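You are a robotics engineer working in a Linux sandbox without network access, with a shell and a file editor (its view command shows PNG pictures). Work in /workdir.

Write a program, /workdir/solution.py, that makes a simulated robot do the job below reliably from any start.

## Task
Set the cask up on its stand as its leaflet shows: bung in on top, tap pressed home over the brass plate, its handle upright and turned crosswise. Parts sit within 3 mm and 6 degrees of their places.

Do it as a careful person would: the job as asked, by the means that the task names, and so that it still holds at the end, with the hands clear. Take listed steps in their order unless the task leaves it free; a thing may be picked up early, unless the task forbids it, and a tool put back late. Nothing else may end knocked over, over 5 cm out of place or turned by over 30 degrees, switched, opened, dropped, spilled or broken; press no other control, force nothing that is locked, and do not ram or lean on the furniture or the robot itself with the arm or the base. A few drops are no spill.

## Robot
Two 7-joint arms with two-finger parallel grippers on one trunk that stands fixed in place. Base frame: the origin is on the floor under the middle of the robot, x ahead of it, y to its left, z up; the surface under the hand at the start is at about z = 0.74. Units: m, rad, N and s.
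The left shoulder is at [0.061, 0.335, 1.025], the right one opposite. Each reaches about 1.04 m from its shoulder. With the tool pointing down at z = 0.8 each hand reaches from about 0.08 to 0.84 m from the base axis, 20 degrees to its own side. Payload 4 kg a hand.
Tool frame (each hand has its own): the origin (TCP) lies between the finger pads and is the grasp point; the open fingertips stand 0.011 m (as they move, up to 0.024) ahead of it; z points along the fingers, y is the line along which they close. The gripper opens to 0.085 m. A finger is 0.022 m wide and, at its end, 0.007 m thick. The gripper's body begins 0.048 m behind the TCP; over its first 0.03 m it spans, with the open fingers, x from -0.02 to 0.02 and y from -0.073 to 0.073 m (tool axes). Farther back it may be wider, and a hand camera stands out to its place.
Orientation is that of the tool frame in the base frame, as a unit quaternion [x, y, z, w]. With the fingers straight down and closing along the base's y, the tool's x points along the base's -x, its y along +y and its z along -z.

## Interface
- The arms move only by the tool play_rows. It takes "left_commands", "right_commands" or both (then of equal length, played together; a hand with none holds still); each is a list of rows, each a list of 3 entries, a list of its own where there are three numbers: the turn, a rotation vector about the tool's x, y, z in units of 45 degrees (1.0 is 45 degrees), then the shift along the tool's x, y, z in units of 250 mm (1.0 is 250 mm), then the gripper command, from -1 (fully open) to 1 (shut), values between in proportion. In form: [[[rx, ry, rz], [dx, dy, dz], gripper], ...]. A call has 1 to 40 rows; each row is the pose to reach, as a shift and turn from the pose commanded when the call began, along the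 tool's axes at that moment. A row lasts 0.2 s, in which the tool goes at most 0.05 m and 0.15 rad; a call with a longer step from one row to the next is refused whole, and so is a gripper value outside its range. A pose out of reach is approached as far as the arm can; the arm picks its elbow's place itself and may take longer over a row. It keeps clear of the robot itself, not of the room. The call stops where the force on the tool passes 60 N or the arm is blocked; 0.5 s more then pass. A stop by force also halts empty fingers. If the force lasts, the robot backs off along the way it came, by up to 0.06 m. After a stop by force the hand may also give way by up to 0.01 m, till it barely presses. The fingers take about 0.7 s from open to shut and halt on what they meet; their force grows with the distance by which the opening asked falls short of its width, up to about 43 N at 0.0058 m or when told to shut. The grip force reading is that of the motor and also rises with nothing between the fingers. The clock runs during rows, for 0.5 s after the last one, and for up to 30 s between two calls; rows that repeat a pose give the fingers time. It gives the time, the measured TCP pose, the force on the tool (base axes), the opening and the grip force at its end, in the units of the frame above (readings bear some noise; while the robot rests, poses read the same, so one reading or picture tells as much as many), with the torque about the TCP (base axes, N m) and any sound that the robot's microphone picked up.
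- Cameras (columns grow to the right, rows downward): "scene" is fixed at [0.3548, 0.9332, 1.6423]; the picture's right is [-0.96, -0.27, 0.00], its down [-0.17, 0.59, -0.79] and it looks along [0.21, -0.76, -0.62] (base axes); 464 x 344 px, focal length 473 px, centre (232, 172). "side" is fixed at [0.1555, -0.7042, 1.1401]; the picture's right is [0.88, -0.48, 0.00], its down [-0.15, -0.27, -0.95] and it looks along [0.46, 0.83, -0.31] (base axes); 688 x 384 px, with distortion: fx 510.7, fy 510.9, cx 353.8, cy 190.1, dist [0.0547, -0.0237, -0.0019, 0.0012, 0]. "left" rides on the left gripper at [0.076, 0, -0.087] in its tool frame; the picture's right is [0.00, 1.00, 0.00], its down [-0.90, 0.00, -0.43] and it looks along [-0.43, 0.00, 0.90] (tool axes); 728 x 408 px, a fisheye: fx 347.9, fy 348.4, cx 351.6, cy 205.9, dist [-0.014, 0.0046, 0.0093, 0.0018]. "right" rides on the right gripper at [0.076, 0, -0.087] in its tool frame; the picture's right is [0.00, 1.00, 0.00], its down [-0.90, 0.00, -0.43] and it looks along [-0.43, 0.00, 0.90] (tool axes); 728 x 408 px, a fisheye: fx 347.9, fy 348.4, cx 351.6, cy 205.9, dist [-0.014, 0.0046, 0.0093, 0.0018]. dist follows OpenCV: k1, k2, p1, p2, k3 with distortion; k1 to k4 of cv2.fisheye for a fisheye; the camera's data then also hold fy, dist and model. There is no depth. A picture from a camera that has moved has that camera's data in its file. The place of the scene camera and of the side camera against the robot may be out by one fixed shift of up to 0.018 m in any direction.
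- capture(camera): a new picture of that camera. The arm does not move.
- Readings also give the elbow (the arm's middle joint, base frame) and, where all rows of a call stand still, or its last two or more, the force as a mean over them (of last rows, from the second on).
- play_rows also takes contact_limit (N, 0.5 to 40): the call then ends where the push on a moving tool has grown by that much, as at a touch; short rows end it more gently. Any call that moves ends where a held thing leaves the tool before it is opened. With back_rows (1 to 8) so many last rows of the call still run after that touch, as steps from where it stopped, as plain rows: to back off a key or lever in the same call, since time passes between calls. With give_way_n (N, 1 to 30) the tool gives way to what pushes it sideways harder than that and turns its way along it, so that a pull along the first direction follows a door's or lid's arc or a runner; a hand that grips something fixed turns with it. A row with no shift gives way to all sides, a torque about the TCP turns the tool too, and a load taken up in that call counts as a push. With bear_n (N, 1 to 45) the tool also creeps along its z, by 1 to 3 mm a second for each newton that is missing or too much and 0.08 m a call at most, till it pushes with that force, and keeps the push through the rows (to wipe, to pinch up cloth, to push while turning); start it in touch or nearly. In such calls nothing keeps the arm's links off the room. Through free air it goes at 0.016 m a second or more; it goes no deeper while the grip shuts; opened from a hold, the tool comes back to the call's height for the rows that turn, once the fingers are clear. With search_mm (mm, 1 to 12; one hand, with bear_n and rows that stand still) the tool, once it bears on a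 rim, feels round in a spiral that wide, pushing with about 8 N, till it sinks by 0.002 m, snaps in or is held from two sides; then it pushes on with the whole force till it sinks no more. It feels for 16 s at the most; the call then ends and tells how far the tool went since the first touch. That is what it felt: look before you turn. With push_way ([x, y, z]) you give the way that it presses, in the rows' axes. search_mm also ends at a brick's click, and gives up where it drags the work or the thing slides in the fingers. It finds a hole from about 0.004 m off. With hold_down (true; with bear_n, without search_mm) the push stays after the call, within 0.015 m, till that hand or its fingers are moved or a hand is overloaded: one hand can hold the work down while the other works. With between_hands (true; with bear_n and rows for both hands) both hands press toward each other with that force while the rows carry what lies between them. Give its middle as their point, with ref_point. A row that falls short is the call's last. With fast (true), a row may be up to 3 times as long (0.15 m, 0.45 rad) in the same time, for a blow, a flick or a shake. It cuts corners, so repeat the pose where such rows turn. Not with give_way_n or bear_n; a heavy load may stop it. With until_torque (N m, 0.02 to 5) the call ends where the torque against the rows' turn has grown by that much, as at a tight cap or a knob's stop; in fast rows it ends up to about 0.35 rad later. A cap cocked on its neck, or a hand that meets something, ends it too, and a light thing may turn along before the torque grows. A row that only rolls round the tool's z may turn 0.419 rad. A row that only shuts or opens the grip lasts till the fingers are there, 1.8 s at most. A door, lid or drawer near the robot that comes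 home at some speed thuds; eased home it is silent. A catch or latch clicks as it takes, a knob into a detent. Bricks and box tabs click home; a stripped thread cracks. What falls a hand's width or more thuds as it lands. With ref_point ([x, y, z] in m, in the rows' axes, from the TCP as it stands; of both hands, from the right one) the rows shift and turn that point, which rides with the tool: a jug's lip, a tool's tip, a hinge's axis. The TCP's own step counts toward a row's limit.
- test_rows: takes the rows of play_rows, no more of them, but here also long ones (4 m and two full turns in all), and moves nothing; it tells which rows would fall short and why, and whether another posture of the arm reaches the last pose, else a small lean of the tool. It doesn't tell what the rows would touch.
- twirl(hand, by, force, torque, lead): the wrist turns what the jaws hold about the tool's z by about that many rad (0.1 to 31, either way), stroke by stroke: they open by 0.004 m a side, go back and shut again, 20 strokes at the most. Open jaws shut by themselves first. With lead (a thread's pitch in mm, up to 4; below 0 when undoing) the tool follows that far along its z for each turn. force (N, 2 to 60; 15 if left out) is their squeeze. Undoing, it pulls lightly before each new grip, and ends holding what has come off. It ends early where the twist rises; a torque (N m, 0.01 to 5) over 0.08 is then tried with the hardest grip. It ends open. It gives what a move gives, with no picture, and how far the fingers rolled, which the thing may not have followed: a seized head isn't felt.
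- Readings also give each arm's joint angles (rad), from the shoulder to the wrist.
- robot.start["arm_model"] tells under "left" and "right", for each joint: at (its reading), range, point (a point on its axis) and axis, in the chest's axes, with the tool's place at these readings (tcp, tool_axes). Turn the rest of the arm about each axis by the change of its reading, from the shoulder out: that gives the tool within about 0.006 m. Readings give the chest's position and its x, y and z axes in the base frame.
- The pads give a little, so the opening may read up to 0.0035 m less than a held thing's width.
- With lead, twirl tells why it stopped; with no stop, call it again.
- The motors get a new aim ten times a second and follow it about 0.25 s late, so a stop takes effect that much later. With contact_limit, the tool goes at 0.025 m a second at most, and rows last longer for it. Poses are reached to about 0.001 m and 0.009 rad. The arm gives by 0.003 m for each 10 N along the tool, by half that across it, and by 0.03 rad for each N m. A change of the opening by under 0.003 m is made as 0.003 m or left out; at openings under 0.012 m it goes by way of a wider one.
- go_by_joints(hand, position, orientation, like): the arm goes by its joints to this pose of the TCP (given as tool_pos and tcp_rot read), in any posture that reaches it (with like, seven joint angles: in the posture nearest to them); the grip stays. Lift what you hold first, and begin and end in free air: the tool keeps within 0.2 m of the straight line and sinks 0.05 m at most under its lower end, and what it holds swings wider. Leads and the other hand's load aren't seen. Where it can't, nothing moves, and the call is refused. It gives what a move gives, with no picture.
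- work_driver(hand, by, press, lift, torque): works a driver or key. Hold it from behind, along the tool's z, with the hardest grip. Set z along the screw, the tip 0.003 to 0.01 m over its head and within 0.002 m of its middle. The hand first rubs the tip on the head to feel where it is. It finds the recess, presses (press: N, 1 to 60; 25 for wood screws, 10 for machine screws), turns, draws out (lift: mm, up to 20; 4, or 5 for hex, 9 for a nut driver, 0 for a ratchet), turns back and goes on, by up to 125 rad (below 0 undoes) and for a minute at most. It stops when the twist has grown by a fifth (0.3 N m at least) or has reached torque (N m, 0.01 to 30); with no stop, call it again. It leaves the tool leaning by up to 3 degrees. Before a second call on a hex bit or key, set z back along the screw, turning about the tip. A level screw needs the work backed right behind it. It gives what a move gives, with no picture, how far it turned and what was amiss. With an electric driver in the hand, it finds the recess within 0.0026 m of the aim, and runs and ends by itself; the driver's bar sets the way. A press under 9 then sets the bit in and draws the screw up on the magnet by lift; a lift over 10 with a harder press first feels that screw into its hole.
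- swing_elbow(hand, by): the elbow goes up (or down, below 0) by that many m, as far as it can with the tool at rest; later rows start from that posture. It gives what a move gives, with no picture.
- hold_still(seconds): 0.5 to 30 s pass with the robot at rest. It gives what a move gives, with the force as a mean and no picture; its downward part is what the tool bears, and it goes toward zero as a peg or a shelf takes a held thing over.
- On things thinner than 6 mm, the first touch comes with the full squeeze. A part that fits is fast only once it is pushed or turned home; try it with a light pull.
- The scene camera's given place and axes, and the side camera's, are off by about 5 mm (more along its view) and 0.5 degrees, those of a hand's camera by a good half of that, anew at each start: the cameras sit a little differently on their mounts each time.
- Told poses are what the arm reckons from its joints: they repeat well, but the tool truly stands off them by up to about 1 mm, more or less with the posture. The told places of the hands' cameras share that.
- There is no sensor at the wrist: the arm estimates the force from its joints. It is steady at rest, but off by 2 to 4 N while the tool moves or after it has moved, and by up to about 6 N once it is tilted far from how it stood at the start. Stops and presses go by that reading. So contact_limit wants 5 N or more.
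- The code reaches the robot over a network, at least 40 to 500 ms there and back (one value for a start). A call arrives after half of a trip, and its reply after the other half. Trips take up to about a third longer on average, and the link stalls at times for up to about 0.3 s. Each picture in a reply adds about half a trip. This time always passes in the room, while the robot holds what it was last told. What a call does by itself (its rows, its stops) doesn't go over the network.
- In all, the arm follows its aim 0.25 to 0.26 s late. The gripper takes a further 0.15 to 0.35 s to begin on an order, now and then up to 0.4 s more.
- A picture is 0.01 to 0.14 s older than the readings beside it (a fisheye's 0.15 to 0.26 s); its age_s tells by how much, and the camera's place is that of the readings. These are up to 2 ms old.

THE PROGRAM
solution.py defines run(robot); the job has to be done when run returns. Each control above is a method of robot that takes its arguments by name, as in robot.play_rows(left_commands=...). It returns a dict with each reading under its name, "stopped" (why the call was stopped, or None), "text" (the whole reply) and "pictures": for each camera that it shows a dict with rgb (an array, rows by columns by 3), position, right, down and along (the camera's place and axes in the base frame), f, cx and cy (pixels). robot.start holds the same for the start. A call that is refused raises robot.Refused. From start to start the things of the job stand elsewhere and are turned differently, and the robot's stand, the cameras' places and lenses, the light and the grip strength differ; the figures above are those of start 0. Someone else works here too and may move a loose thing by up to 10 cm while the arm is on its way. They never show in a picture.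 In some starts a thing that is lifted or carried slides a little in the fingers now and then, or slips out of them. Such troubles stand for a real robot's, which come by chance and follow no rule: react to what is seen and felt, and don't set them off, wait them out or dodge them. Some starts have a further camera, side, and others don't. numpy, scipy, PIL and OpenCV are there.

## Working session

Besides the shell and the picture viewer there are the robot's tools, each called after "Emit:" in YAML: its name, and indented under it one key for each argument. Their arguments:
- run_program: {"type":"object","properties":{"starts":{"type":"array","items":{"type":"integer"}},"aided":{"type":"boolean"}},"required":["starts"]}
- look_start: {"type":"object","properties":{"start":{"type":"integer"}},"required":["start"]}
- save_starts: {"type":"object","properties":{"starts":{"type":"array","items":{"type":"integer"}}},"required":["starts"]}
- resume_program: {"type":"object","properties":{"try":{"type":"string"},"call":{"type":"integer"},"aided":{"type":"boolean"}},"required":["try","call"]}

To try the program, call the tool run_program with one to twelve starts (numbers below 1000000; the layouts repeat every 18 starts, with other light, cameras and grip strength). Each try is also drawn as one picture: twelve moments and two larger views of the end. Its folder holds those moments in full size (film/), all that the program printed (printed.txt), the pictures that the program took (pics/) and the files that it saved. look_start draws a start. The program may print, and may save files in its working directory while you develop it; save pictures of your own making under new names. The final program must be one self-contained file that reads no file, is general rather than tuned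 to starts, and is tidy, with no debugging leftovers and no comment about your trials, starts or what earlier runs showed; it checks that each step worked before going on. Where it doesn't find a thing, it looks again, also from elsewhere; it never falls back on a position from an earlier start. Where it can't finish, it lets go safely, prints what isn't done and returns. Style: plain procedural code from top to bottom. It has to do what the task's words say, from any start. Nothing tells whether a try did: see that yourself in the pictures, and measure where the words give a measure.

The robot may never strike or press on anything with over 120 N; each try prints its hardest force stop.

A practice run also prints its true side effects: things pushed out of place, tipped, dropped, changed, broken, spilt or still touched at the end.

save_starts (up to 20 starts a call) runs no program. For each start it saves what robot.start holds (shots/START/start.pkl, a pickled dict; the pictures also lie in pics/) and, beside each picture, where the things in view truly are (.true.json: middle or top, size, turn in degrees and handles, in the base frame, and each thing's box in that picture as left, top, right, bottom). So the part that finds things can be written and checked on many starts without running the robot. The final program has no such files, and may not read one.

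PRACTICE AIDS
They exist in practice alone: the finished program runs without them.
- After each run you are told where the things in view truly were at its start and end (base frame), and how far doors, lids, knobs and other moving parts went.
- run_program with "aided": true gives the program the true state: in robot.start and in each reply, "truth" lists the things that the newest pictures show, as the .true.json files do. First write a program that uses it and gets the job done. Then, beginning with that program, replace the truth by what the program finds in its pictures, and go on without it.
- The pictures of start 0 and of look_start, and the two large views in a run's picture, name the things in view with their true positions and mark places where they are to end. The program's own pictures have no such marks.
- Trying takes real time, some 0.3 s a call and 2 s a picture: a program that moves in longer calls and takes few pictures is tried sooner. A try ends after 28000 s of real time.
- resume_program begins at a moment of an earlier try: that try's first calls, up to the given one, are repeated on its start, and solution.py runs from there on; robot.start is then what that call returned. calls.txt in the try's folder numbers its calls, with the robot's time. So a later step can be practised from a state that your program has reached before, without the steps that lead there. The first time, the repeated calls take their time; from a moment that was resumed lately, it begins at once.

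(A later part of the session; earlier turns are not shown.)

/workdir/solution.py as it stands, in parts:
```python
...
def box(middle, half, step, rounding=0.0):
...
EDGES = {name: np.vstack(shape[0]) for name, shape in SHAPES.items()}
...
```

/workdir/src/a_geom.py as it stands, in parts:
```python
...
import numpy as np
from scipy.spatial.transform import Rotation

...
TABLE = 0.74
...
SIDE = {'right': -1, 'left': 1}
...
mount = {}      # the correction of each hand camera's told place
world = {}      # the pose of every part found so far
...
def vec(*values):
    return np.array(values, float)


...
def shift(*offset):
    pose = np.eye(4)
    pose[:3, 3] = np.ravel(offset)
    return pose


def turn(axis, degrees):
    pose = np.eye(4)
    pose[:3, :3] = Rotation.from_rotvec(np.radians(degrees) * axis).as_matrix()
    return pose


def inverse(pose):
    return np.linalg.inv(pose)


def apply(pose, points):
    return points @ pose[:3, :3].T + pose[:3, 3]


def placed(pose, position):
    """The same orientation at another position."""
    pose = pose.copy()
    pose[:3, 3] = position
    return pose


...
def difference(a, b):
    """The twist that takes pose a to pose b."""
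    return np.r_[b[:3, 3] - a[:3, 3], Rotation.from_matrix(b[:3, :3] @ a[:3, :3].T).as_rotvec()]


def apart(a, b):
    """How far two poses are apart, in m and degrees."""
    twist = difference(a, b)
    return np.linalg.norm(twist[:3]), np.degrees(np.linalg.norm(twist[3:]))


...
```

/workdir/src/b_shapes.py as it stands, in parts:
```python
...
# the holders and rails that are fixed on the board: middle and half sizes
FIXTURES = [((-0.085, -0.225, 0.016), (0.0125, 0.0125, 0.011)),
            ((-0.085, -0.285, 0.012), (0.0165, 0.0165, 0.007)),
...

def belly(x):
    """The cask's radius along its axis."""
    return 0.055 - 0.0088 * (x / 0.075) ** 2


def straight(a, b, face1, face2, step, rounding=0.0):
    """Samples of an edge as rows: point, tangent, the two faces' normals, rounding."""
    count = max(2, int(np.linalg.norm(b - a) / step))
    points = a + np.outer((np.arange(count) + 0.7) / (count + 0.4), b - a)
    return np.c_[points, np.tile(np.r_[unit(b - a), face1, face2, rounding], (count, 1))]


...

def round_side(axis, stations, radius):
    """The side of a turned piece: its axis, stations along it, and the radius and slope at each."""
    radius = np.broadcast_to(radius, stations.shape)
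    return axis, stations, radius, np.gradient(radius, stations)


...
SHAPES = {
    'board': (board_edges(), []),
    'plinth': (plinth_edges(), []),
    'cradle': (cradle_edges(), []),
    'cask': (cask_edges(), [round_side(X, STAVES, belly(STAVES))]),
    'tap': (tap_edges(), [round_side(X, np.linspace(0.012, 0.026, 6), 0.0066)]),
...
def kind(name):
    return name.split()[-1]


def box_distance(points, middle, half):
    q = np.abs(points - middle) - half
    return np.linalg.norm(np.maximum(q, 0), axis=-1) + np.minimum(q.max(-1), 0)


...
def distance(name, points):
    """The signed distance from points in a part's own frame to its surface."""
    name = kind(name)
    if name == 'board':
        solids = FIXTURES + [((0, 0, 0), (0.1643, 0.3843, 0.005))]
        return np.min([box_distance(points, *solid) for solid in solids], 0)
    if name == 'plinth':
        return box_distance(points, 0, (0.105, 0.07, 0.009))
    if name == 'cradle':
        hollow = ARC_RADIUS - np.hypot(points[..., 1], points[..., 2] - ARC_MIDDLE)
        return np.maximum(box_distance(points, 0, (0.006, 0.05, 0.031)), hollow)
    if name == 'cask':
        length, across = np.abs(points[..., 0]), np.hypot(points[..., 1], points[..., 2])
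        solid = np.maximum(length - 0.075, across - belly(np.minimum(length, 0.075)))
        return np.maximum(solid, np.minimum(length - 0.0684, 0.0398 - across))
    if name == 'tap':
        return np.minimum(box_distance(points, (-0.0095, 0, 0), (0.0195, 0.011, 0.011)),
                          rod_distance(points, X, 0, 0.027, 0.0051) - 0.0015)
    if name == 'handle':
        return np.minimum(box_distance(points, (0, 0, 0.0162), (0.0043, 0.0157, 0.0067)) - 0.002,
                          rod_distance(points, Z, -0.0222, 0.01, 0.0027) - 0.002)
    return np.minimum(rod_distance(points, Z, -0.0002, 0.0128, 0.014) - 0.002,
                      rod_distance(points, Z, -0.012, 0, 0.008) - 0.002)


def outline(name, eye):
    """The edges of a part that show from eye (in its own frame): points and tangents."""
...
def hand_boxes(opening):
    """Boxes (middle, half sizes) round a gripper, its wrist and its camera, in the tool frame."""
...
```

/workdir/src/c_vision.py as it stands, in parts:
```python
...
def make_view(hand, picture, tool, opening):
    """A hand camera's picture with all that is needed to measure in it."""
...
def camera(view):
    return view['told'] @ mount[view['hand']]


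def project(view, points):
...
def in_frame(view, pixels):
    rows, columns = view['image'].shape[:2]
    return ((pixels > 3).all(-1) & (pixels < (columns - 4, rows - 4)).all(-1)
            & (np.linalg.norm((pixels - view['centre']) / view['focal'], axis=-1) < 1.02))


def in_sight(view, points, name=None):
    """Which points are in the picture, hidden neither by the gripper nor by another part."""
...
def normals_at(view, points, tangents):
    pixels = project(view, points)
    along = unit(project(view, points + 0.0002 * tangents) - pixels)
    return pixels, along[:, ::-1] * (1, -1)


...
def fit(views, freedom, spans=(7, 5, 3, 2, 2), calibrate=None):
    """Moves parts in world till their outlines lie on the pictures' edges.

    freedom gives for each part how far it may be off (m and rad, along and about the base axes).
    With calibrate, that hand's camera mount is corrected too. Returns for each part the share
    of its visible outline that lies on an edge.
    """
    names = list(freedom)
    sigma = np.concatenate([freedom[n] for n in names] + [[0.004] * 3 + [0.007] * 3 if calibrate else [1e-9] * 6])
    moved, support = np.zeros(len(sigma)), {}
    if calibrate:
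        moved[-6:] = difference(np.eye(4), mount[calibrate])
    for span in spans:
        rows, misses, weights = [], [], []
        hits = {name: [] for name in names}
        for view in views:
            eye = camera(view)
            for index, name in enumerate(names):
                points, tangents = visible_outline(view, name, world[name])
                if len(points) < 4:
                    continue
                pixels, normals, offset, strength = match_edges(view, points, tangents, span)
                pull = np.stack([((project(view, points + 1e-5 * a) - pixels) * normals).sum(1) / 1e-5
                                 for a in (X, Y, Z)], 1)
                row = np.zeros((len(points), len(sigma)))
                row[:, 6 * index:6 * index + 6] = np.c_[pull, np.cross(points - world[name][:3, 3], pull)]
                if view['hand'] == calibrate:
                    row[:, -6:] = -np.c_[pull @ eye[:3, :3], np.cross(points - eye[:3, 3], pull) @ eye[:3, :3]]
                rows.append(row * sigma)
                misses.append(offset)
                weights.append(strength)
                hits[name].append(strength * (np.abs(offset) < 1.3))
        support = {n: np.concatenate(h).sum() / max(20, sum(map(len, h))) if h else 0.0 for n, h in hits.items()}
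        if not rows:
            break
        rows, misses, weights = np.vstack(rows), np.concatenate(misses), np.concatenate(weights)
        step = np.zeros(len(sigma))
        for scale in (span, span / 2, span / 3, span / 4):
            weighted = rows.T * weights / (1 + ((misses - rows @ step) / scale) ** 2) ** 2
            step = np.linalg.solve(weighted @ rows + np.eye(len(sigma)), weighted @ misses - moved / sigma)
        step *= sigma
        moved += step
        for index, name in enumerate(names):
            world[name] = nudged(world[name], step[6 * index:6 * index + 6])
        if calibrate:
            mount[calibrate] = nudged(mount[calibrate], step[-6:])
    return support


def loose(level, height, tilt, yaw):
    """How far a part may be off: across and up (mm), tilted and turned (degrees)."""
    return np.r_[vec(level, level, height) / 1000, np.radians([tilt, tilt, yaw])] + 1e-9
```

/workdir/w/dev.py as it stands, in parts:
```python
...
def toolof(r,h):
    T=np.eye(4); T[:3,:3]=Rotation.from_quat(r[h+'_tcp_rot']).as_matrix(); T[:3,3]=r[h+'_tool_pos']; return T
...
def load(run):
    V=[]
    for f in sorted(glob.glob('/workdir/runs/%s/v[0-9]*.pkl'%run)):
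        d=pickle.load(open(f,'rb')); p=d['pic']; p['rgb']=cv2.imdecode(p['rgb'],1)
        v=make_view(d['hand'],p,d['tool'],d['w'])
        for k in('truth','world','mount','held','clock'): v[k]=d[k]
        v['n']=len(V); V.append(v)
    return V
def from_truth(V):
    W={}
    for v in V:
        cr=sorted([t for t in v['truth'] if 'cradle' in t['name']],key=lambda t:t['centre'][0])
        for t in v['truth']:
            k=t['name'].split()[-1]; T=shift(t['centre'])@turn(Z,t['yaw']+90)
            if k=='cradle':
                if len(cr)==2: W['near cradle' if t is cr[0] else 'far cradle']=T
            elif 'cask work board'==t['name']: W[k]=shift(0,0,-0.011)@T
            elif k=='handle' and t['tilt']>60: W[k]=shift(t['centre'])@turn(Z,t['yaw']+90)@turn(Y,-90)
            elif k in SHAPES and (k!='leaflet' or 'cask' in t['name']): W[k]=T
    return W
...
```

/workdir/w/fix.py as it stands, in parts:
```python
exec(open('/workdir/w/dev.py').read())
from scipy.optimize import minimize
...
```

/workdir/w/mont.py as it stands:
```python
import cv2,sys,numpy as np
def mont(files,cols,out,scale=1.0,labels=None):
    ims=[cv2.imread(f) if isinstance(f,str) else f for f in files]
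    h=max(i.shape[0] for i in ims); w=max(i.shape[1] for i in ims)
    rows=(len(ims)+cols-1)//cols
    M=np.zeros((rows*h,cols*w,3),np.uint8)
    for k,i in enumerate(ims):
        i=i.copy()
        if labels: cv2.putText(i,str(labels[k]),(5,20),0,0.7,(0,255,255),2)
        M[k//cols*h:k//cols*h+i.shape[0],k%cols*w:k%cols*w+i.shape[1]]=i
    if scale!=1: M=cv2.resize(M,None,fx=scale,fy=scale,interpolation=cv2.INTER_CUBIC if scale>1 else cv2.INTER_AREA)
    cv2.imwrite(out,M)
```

View /workdir/w/m1.png

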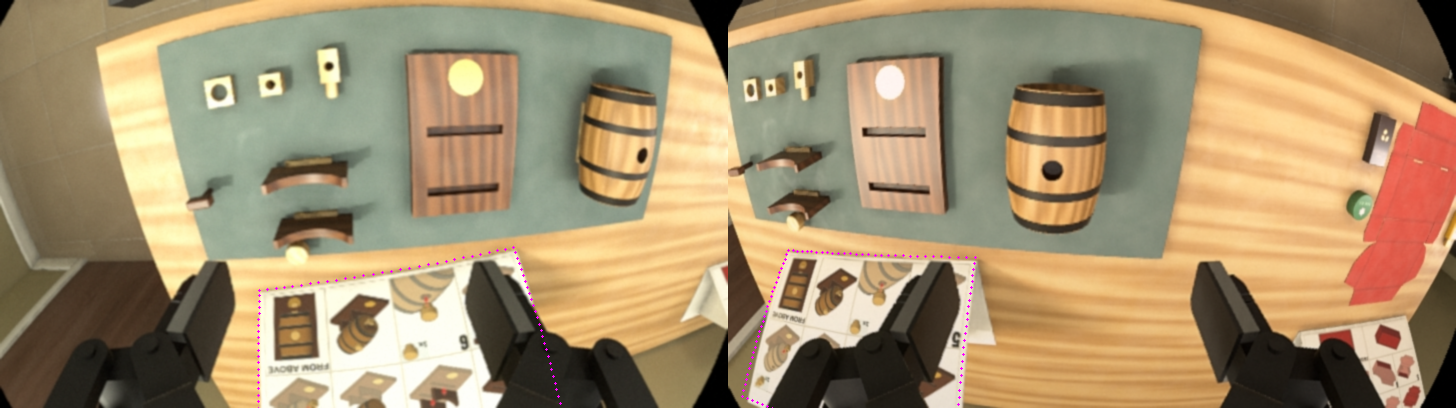

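```bash
cd /workdir; python3 - <<'E'
p='src/b_shapes.py'; s=open(p).read()
def R(a,b):
    global s
    assert a in s,a
    s=s.replace(a,b)
a=s.index("FIXTURES = ["); b=s.index("def belly")
s=s[:a]+"""FIXTURES = ([((-0.085, -0.23, 0.016), (0.013, 0.013, 0.011)), ((-0.085, -0.3, 0.01), (0.018, 0.018, 0.005))]
            + [((x, -0.2, 0.009), (0.0035, 0.025, 0.004)) for x in (0.0197, 0.0403, 0.0947, 0.1153)]
            + [((0, y, 0.008), (0.045, 0.004, 0.003)) for y in (0.19, 0.25)])


"""+s[b:]
R("def round_side(","""def leaflet_edges():
    corners = [vec(x, y, z) for x, y, z in ((0, -0.21, 0), (0, 0.21, 0), (0.1345, 0.21, 0.265), (0.1345, -0.21, 0.265))]
    return [straight(corners[i - 1], corners[i], Z, Z, 0.012) for i in range(4)]


def round_side(""")
R("    'plinth': (plinth","    'leaflet': (leaflet_edges(), []),\n    'plinth': (plinth")
R("    if name == 'plinth':","""    if name == 'leaflet':
        return np.maximum(box_distance(points, (0.1, 0, 0.13), (0.1, 0.21, 0.135)), points @ vec(-0.892, 0, 0.453))
    if name == 'plinth':""")
open(p,'w').write(s)
p='w/dev.py'; s=open(p).read()
R("            elif k in SHAPES and (k!='leaflet' or 'cask' in t['name']): W[k]=T","            elif t['name']=='cask leaflet': W[k]=T@shift(-0.0965,0,-0.133)\n            elif k in SHAPES and k not in('leaflet','board'): W[k]=T")
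s+='''
def start_views(i):
    s=pickle.load(open('/workdir/shots/%d/start.pkl'%i,'rb')); V=[]
    for h in SIDE:
        v=make_view(h,s['pictures'][h],toolof(s,h),0.085); V.append(v)
        v['truth']=json.load(open('/workdir/shots/%d/pics/000_%s.true.json'%(i,h)))['things']+json.load(open('/workdir/shots/%d/pics/000_scene.true.json'%i))['things']
        v['truth']=list({(t['name'],tuple(t['centre'])):t for t in v['truth']}.values())
    return V
'''
open(p,'w').write(s)
E
cat > w/t7.py <<'E'
exec(open('/workdir/w/dev.py').read())
import collections
S=collections.defaultdict(list)
sets=[start_views(i) for i in range(18)]+[load(r) for r in('013_start4','013_start11','013_start15','014_start6','014_start10')]
for V in sets:
    world.clear(); world.update(from_truth(V)); mount.update(left=np.eye(4),right=np.eye(4))
    for h in SIDE: fit([v for v in V if v['hand']==h][:8],{'plinth':loose(0.5,0,0,0.3)},spans=(10,7,5,3),calibrate=h)
    B=world['board']; g=np.stack(np.meshgrid(np.linspace(-.15,.15,12),np.linspace(-.37,.37,24),[0.006]),-1).reshape(-1,3)
    for v in V:
        def col(P,n=None):
            P=P[in_sight(v,P,n)]; q=project(v,P).round().astype(int); return v['image'][q[:,1],q[:,0]]+10
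        c=col(apply(B,g))
        if len(c)<20: continue
        ref=np.median(c,0); f=lambda c:np.c_[np.log(c[:,0]/c[:,1]*ref[1]/ref[0]),np.log(c[:,1]/c[:,2]*ref[2]/ref[1]),np.log(c[:,1]/ref[1])]
        S['ref'].append([[np.log(ref[0]/ref[1]),np.log(ref[1]/ref[2]),ref[1]]]); S['board'].append(f(c))
        S['table'].append(f(col(apply(B,np.array([[x,y,-0.004] for x in np.linspace(-.1,.2,8) for y in(-.42,.42)])))))
        for n in world:
            if n not in('board','leaflet'): S[kind(n)].append(f(col(world[n][None,:3,3],n)))
for k,a in S.items():
    a=np.vstack(a); print(k,len(a),*[np.percentile(a[:,i],[1,5,50,95,99]).round(2) for i in range(3)])
E
python3 w/t7.py
```

```text
ref 153 [-0.1  -0.09 -0.06 -0.02 -0.01] [0.09 0.11 0.15 0.19 0.2 ] [125.14 136.4  171.2  205.52 216.5 ]
board 19655 [-0.02 -0.02  0.    0.11  0.22] [-0.02 -0.01  0.    0.04  0.13] [-1.17 -0.54  0.    0.11  0.15]
table 1306 [0.03 0.04 0.17 0.31 0.33] [-0.09  0.    0.18  0.29  0.32] [-1.34 -0.98  0.3   0.43  0.49]
cradle 256 [0.18 0.24 0.34 0.5  0.51] [-0.    0.03  0.14  0.41  0.45] [-1.34 -1.19 -0.34  0.1   0.19]
cask 93 [0.12 0.14 0.28 0.35 0.36] [-0.04  0.    0.24  0.3   0.36] [-1.03 -0.69  0.1   0.3   0.31]
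handle 105 [0.13 0.23 0.4  0.49 0.52] [0.   0.05 0.25 0.39 0.43] [-1.35 -1.26 -0.93 -0.11  0.11]
bung 109 [0.03 0.04 0.15 0.33 0.36] [-0.16 -0.08  0.22  0.43  0.45] [-1.19 -0.42  0.26  0.46  0.51]
tap 108 [0.03 0.04 0.13 0.3  0.41] [-0.13 -0.08  0.15  0.41  0.71] [-0.79 -0.47  0.29  0.53  0.58]
plinth 111 [0.22 0.25 0.34 0.59 0.62] [0.02 0.04 0.13 0.48 0.56] [-1.94 -1.72 -0.29  0.06  0.12]
```

```bash
cd /workdir; python3 - <<'E'
p='src/c_vision.py'; s=open(p).read()
def R(a,b):
    global s
    assert a in s,a
    s=s.replace(a,b)
R("""    freedom gives for each part how far it may be off (m and rad, along and about the base axes).
""","""    freedom gives for each part a matrix whose columns are the twists by which it may be off.
""")
R("""    sigma = np.concatenate([freedom[n] for n in names] + [[0.004] * 3 + [0.007] * 3 if calibrate else [1e-9] * 6])
    moved, support = np.zeros(len(sigma)), {}
    if calibrate:
        moved[-6:] = difference(np.eye(4), mount[calibrate])
""","""    sigma = block_diag(*freedom.values(), loose(4, 4, 0.4, 0.4))
    moved, support = np.zeros(len(sigma)), {}
    if calibrate:
        moved[-6:] = np.linalg.solve(sigma[-6:, -6:], difference(np.eye(4), mount[calibrate]))
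""")
R("rows.append(row * sigma)","rows.append(row @ sigma)")
R("""weighted @ misses - moved / sigma)
        step *= sigma
        moved += step
""","""weighted @ misses - moved)
        moved += step
        step = sigma @ step
""")
R("""    return np.r_[vec(level, level, height) / 1000, np.radians([tilt, tilt, yaw])] + 1e-9
""","""    return np.diag(np.r_[vec(level, level, height) / 1000, np.radians([tilt, tilt, yaw])])
""")
open(p,'w').write(s.rstrip('\n')+'\n')
p='src/a_geom.py'; s=open(p).read()
R("from scipy.spatial","from scipy.linalg import block_diag\nfrom scipy.spatial")
open(p,'w').write(s)
E
cat > src/d_search.py <<'E'


# ---------------------------------------------------------------- searching

UPRIGHT, ON_BACK, ON_SIDE, UPENDED = np.eye(4), turn(Y, -90), turn(X, 90), turn(X, 180)
# the ways in which a part can lie: orientation, the height of its origin, the span of distinct yaws
RESTS = {
    'board': [(UPRIGHT, 0.005, 20)],
    'leaflet': [(UPRIGHT, 0.0, 50)],
    'plinth': [(UPRIGHT, 0.009, 90)],
    'cask': [(UPRIGHT, 0.0534, 180)],
    'cradle': [(UPRIGHT, 0.031, 180), (ON_BACK, 0.006, 360), (ON_SIDE, 0.05, 360), (UPENDED, 0.031, 180)],
    'tap': [(UPRIGHT, 0.011, 360), (ON_SIDE, 0.011, 360), (ON_BACK, 0.029, 180)],
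    'handle': [(UPRIGHT, 0.025, 180), (ON_BACK, 0.006, 360), (ON_SIDE, 0.018, 360), (UPENDED, 0.025, 180)],
    'bung': [(UPRIGHT, 0.015, 1), (UPENDED, 0.015, 1), (ON_BACK, 0.016, 360)],
}
SIZE = {name: np.linalg.norm(edges[:, :3], axis=1).max() for name, edges in EDGES.items()}


def ground(points):
    """The height of the table, board or plinth under points."""
    height = np.full(points.shape[:-1], TABLE)
    for name, half in (('board', (0.165, 0.385, 0.005)), ('plinth', (0.105, 0.07, 0.009))):
        if name in world:
            local = apply(inverse(world[name]), points)
            height[(np.abs(local[..., :2]) < half[:2]).all(-1)] += 2 * half[2]
    return height


def edge_maps(view, spread):
    """For eight directions, how near each pixel is to an edge that faces that way."""
    if ('edges', spread) not in view:
        image = cv2.GaussianBlur(view['image'], (0, 0), 0.6)
        dx, dy = (cv2.Sobel(image, -1, *order) / 8 for order in ((1, 0), (0, 1)))
        xx, yy, xy = (dx * dx).sum(2), (dy * dy).sum(2), (dx * dy).sum(2)
        strength = np.clip((np.sqrt(xx + yy) / (image.mean(2) + 40) - 0.012) / 0.04, 0, 1)
        angle = np.arctan2(2 * xy, xx - yy) / 2
        disc = cv2.getStructuringElement(cv2.MORPH_ELLIPSE, (2 * spread - 1,) * 2)
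        maps = np.stack([cv2.blur(cv2.dilate(strength * np.cos(angle - k * np.pi / 8) ** 10, disc), (3, 3))
                         for k in range(8)])
        view['edges', spread] = (maps - 0.4 * np.roll(maps, 4, 0)).astype(np.float16)
    return view['edges', spread]


def has_colour(view, name, points):
    """Whether the picture shows that part's kind of wood at points, judged against the green board."""
    if 'green' not in view:
        colours = view['image'][::6, ::6].reshape(-1, 3) + 10
        colours = colours[(colours[:, 1] > 70) & (colours[:, 1] < 250)]
        warmth = colours[:, 0] / colours[:, 1]
        view['green'] = np.median(colours[warmth <= np.percentile(warmth, 15)], 0)
    pixels = np.clip(project(view, points).round().astype(int), 0, np.array(view['image'].shape[1::-1]) - 1)
    red, green, _ = np.log((view['image'][pixels[:, 1], pixels[:, 0]] + 10) / view['green']).T
    if kind(name) in ('plinth', 'cradle', 'handle'):
        return (red - green > 0.12) & (green < 0.2)
    return (red - green > 0.06) | (green > 0.2) | (kind(name) in ('board', 'leaflet'))


def score_places(view, name, orientation, places, step):
    """How well the part's outline meets the picture's edges at each of some neighbouring places."""
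    middle, eye = places.mean(0), camera(view)[:3, 3]
    pose = placed(orientation, middle)
    points, tangents = outline(name, apply(inverse(pose), eye))
    every = 1 + len(points) // 70
    points, tangents = apply(pose, points[::every]), tangents[::every] @ pose[:3, :3].T
    if SIZE[kind(name)] > 0.1:
        free = in_sight(view, points, name)
        points, tangents = points[free], tangents[free]
    if len(points) < 10:
        return 0
    pixels, normals = normals_at(view, points, tangents)
    slopes = np.stack([project(view, points + 0.01 * a) - project(view, points - 0.01 * a) for a in (X, Y, Z)])
    pixels = (pixels + np.tensordot((places - middle) / 0.02, slopes, 1)).round().astype(int)
    spread = int(np.clip(0.55 * step * view['focal'][0] / np.linalg.norm(eye - middle) + 1, 2, 6))
    maps = edge_maps(view, spread)
    facing = np.round(np.arctan2(normals[:, 1], normals[:, 0]) * 8 / np.pi).astype(int) % 8
    inside = (pixels >= 0).all(-1) & (pixels < maps.shape[:0:-1]).all(-1)
    pixels *= inside[..., None]
    return (maps[facing, pixels[..., 1], pixels[..., 0]] * inside).mean(1, dtype=float)


def candidates(views, name, rest, low, high):
    """The most promising poses of a part lying in one way within a rectangle, best first."""
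    orientation, height, span = rest
    step = float(np.clip(SIZE[kind(name)] / 11, 0.003, 0.008))
    grid = np.stack(np.meshgrid(np.arange(low[0], high[0], step), np.arange(low[1], high[1], step), [0.0]), -1)
    places = grid.reshape(-1, 3)
    places[:, 2] = ground(places) + height
    wood = np.array([has_colour(view, name, places) for view in views])
    framed = np.array([in_frame(view, project(view, places)) for view in views])
    keep = (wood & framed).sum(0) > 0.4 * framed.sum(0)
    places, wood, seen = places[keep], wood[:, keep], framed[:, keep]
    if SIZE[kind(name)] < 0.1 and len(places):
        seen = np.array([in_sight(view, places, name) for view in views])
    keep = (wood & seen).sum(0) > 0.7 * seen.sum(0)
    places, seen = places[keep], seen[:, keep]
    count = int(np.ceil(np.radians(span) * SIZE[kind(name)] / (2 * step)))
    turns = [turn(Z, span * ((k + 0.5) / count - 0.5)) @ orientation for k in range(count)]
    scores = np.zeros((count, len(places)))
    tiles = np.unique(places[:, :2] // (16 * step), axis=0, return_inverse=True)[1].ravel()
    for tile in np.unique(tiles):
        here = np.flatnonzero(tiles == tile)
        for view, visible in zip(views, seen[:, here]):
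            if visible.any():
                for k in range(count):
                    scores[k, here] += visible * score_places(view, name, turns[k], places[here], step)
    scores /= seen.sum(0) + 0.3
    found = []
    while len(found) < 5 and scores.size and scores.max() > 0.15:
        k, best = np.unravel_index(scores.argmax(), scores.shape)
        found.append((scores[k, best], placed(turns[k], places[best])))
        alike = np.abs(np.arange(count) - k) <= count // 8 + 1
        scores[np.ix_(alike, np.linalg.norm(places - places[best], axis=1) < 0.012)] = 0
    return found


def overlap(name):
    """How deep a part, as it stands in world, reaches into another."""
    points = apply(world[name], EDGES[kind(name)][:, :3])
    return -min([distance(other, apply(inverse(pose), points)).min()
                 for other, pose in world.items() if other != name] + [0])


def search(views, name, low, high, enough=0.75):
    """Looks for a part within a rectangle of the table. Sets its pose and returns True if it is there."""
    before = world.pop(name, None)
    best, best_pose = 0.5, None
    for rest in RESTS[kind(name)]:
        found = candidates(views, name, rest, low, high)
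        for score, world[name] in found:
            if score > 0.7 * found[0][0]:
                support = fit(views, {name: loose(5, 0.3, 0.3, 8)}, (6, 4, 3, 2))[name]
                if support < enough:
                    support = fit(views, {name: loose(4, 3, 8, 8)}, (4, 3, 2))[name] - 0.03
                if support > best and overlap(name) < 0.004:
                    best, best_pose = support, world[name]
        world.pop(name, None)
        if best > enough:
            break
    if best_pose is not None or before is not None:
        world[name] = before if best_pose is None else best_pose
    return best if best_pose is not None else 0
E
cat > w/t8.py <<'E'
exec(open('/workdir/w/dev.py').read())
def sym(n,a,b):
    d=difference(a,b); ang=np.degrees(np.linalg.norm(d[3:]))
    if kind(n) in('handle','cradle'): ang=min(ang,apart(a@turn(Z,180),b)[1])
    if n=='bung': ang=np.degrees(np.arccos(np.clip(a[:3,2]@b[:3,2],-1,1)))
    return np.linalg.norm(d[:3])*1000,ang
def report(n,T,s,t):
    e=sym(n,T[n],world[n]) if n in T and n in world else (-1,-1)
    return '%s %.2f %.0f/%.0f %.1fs%s'%(n[:6],s,*e,time.time()-t,' BAD' if not s or e[0]>6 or e[1]>10 else '')
for run in sys.argv[1:]:
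    V=load(run)[:8] if '_' in run else start_views(int(run)); T=from_truth(V); world.clear(); mount.update(left=np.eye(4),right=np.eye(4)); o=[]
    t=time.time(); world['board']=shift(0.5,0.05,0.745)@np.diag([9,9,1,1]); world.clear()
    RESTS['plinth']=[(UPRIGHT,0.019,90)]
    s=search(V[:2],'plinth',(0.3,-0.2),(0.7,0.3),0.5); o.append(report('plinth',T,s,t))
    if not s: print(run,*o); continue
    B=world['plinth'][:3,3]
    t=time.time(); s=search(V[:2],'board',B-0.03,B+0.03,0.5) ; o.append(report('board',T,s,t))
    for h in SIDE: fit([v for v in V if v['hand']==h],{'plinth':loose(4,0,0,1),'board':loose(4,0,0,1)},spans=(10,7,5,3,2,2),calibrate=h)
    V=V[:5]
    for n,lo,hi in(('leaflet',(0.17,-0.25),(0.36,0.25)),('cask',(-0.2,0.05),(0.2,0.45)),('near cradle',(-0.2,-0.45),(0.06,0.45)),('far cradle',(-0.2,-0.45),(0.25,0.45)),('tap',(-0.2,-0.45),(0.25,0.45)),('bung',(-0.2,-0.45),(0.25,0.45)),('handle',(-0.2,-0.45),(0.25,0.45))):
        t=time.time(); s=search(V,n,B[:2]+lo,B[:2]+hi); o.append(report(n,T,s,t))
    print(run,' | '.join(o),flush=True)
E
python3 w/t8.py 013_start4 013_start5 013_start11 013_start15
```

```text
013_start4 plinth 0.73 3/0 1.4s | board 0.52 22/1 0.3s BAD | leafle 0.00 -1/-1 3.3s BAD | cask 0.00 -1/-1 1.4s BAD | near c 0.00 -1/-1 12.2s BAD | far cr 0.00 -1/-1 17.7s BAD | tap 0.00 -1/-1 68.4s BAD | bung 0.51 474/10 31.6s BAD | handle 0.83 0/1 8.3sTraceback (most recent call last):
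  File "/workdir/w/t8.py", line 18, in <module>
    for h in SIDE: fit([v for v in V if v['hand']==h],{'plinth':loose(4,0,0,1),'board':loose(4,0,0,1)},spans=(10,7,5,3,2,2),calibrate=h)
                   ~~~^^^^^^^^^^^^^^^^^^^^^^^^^^^^^^^^^^^^^^^^^^^^^^^^^^^^^^^^^^^^^^^^^^^^^^^^^^^^^^^^^^^^^^^^^^^^^^^^^^^^^^^^^^^^^^^^^^
  File "/workdir/src/c_vision.py", line 107, in fit
    points, tangents = visible_outline(view, name, world[name])
                                                   ~~~~~^^^^^^
KeyError: 'board'
```

```bash
cd /workdir; python3 - <<'E'
p='src/d_search.py'; s=open(p).read()
def R(a,b):
    global s
    assert a in s,a
    s=s.replace(a,b)
R("'plinth': [(UPRIGHT, 0.009, 90)]","'plinth': [(UPRIGHT, 0.019, 90)]")
R("places[:, 2] = ground(places) + height","small = SIZE[kind(name)] < 0.1\n    places[:, 2] = height + (ground(places) if small else TABLE)")
R("if SIZE[kind(name)] < 0.1 and len(places):","if small and len(places):")
open(p,'w').write(s)
E
timeout 500 python3 w/t8.py 013_start4 013_start5 013_start11 013_start15
```

```text
013_start4 plinth 0.73 3/0 1.4s | board 0.75 7/1 0.2s BAD | leafle 0.50 281/12 3.5s BAD | cask 0.92 1/0 1.3s | near c 0.94 1/0 2.9s | far cr 0.95 0/0 3.0s | tap 0.92 1/0 27.9s | bung 0.96 0/0 6.0s | handle 0.66 690/176 39.5s BAD
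013_start5 plinth 0.89 7/2 1.2s BAD | board 0.61 6/0 0.2s | leafle 0.67 5/3 3.7s | cask 0.87 2/1 1.8s | near c 0.89 1/0 2.7s | far cr 0.90 1/0 3.6s | tap 0.85 1/0 29.1s | bung 0.76 1/0 6.4s | handle 0.84 1/1 22.5s
013_start11 plinth 0.63 3/0 1.4s | board 0.72 4/0 0.3s | leafle 0.85 6/3 2.8s BAD | cask 0.95 1/0 1.1s | near c 0.95 1/0 3.2s | far cr 0.95 1/0 3.7s | tap 0.89 1/0 28.7s | bung 0.80 1/0 6.4s | handle 0.93 1/1 9.0s
013_start15 plinth 0.73 8/0 1.3s BAD | board 0.69 4/0 0.2s | leafle 0.68 5/3 3.0s | cask 0.93 1/0 1.3s | near c 0.89 1/0 2.2s | far cr 0.93 2/0 2.9s | tap 0.87 1/0 29.0s | bung 0.77 1/0 6.5s | handle 0.90 1/0 7.4s
```

```bash
cd /workdir; cat > w/t9.py <<'E'
exec(open('/workdir/w/dev.py').read())
def boxes_on(im,proj,T,w,s,sel=slice(None)):
    for m,h in hand_boxes(w)[sel]:
        for e in box(vec(*m),h,0.002):
            q=proj(apply(T,e[:,:3])); cv2.polylines(im,[((q+.5)*s*16).astype(np.int32)],False,(0,255,0),1,cv2.LINE_AA,4)
out=[]
for f in('012/b6s',):
    d=pickle.load(open(glob.glob('runs/'+f.replace('/','*/')+'.pkl')[0],'rb')); p=d['pic']; R=np.array([p['right'],p['down'],p['along']])
    def proj(P):
        L=(P-p['position'])@R.T; return cv2.projectPoints(L,np.zeros(3),np.zeros(3),np.array([[p['f'],0,p['cx']],[0,p.get('fy',p['f']),p['cy']],[0,0,1.]]),np.array(p.get('dist',[0.]*5),float))[0][:,0]
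    s=3; im=cv2.resize((255*(p['rgb'][:,:,::-1]/255)**0.6).astype(np.uint8),None,fx=s,fy=s,interpolation=cv2.INTER_CUBIC); T=toolof(d['r'],'right'); boxes_on(im,proj,T,d['r']['right_width'],s)
    c=proj(apply(T,vec(0.02,0,-0.08))[None])[0]*s; out.append(cv2.getRectSubPix(im,(560,700),tuple(c.tolist())))
for i in(0,):
    d=pickle.load(open('shots/%d/start.pkl'%i,'rb')); p=d['pictures']['side']; R=np.array([p['right'],p['down'],p['along']])
    s=5; im=cv2.resize((255*(p['rgb'][:,:,::-1]/255)**0.6).astype(np.uint8),None,fx=s,fy=s,interpolation=cv2.INTER_CUBIC)
    for h in SIDE: T=toolof(d,h); boxes_on(im,proj,T,0.085,s)
    out.append(im[:700,1000:2000])
mont([np.hstack([out[0],out[1][:,:840]])],1,'w/m1.png')
E
python3 w/t9.py
```

```text
(no output)
```

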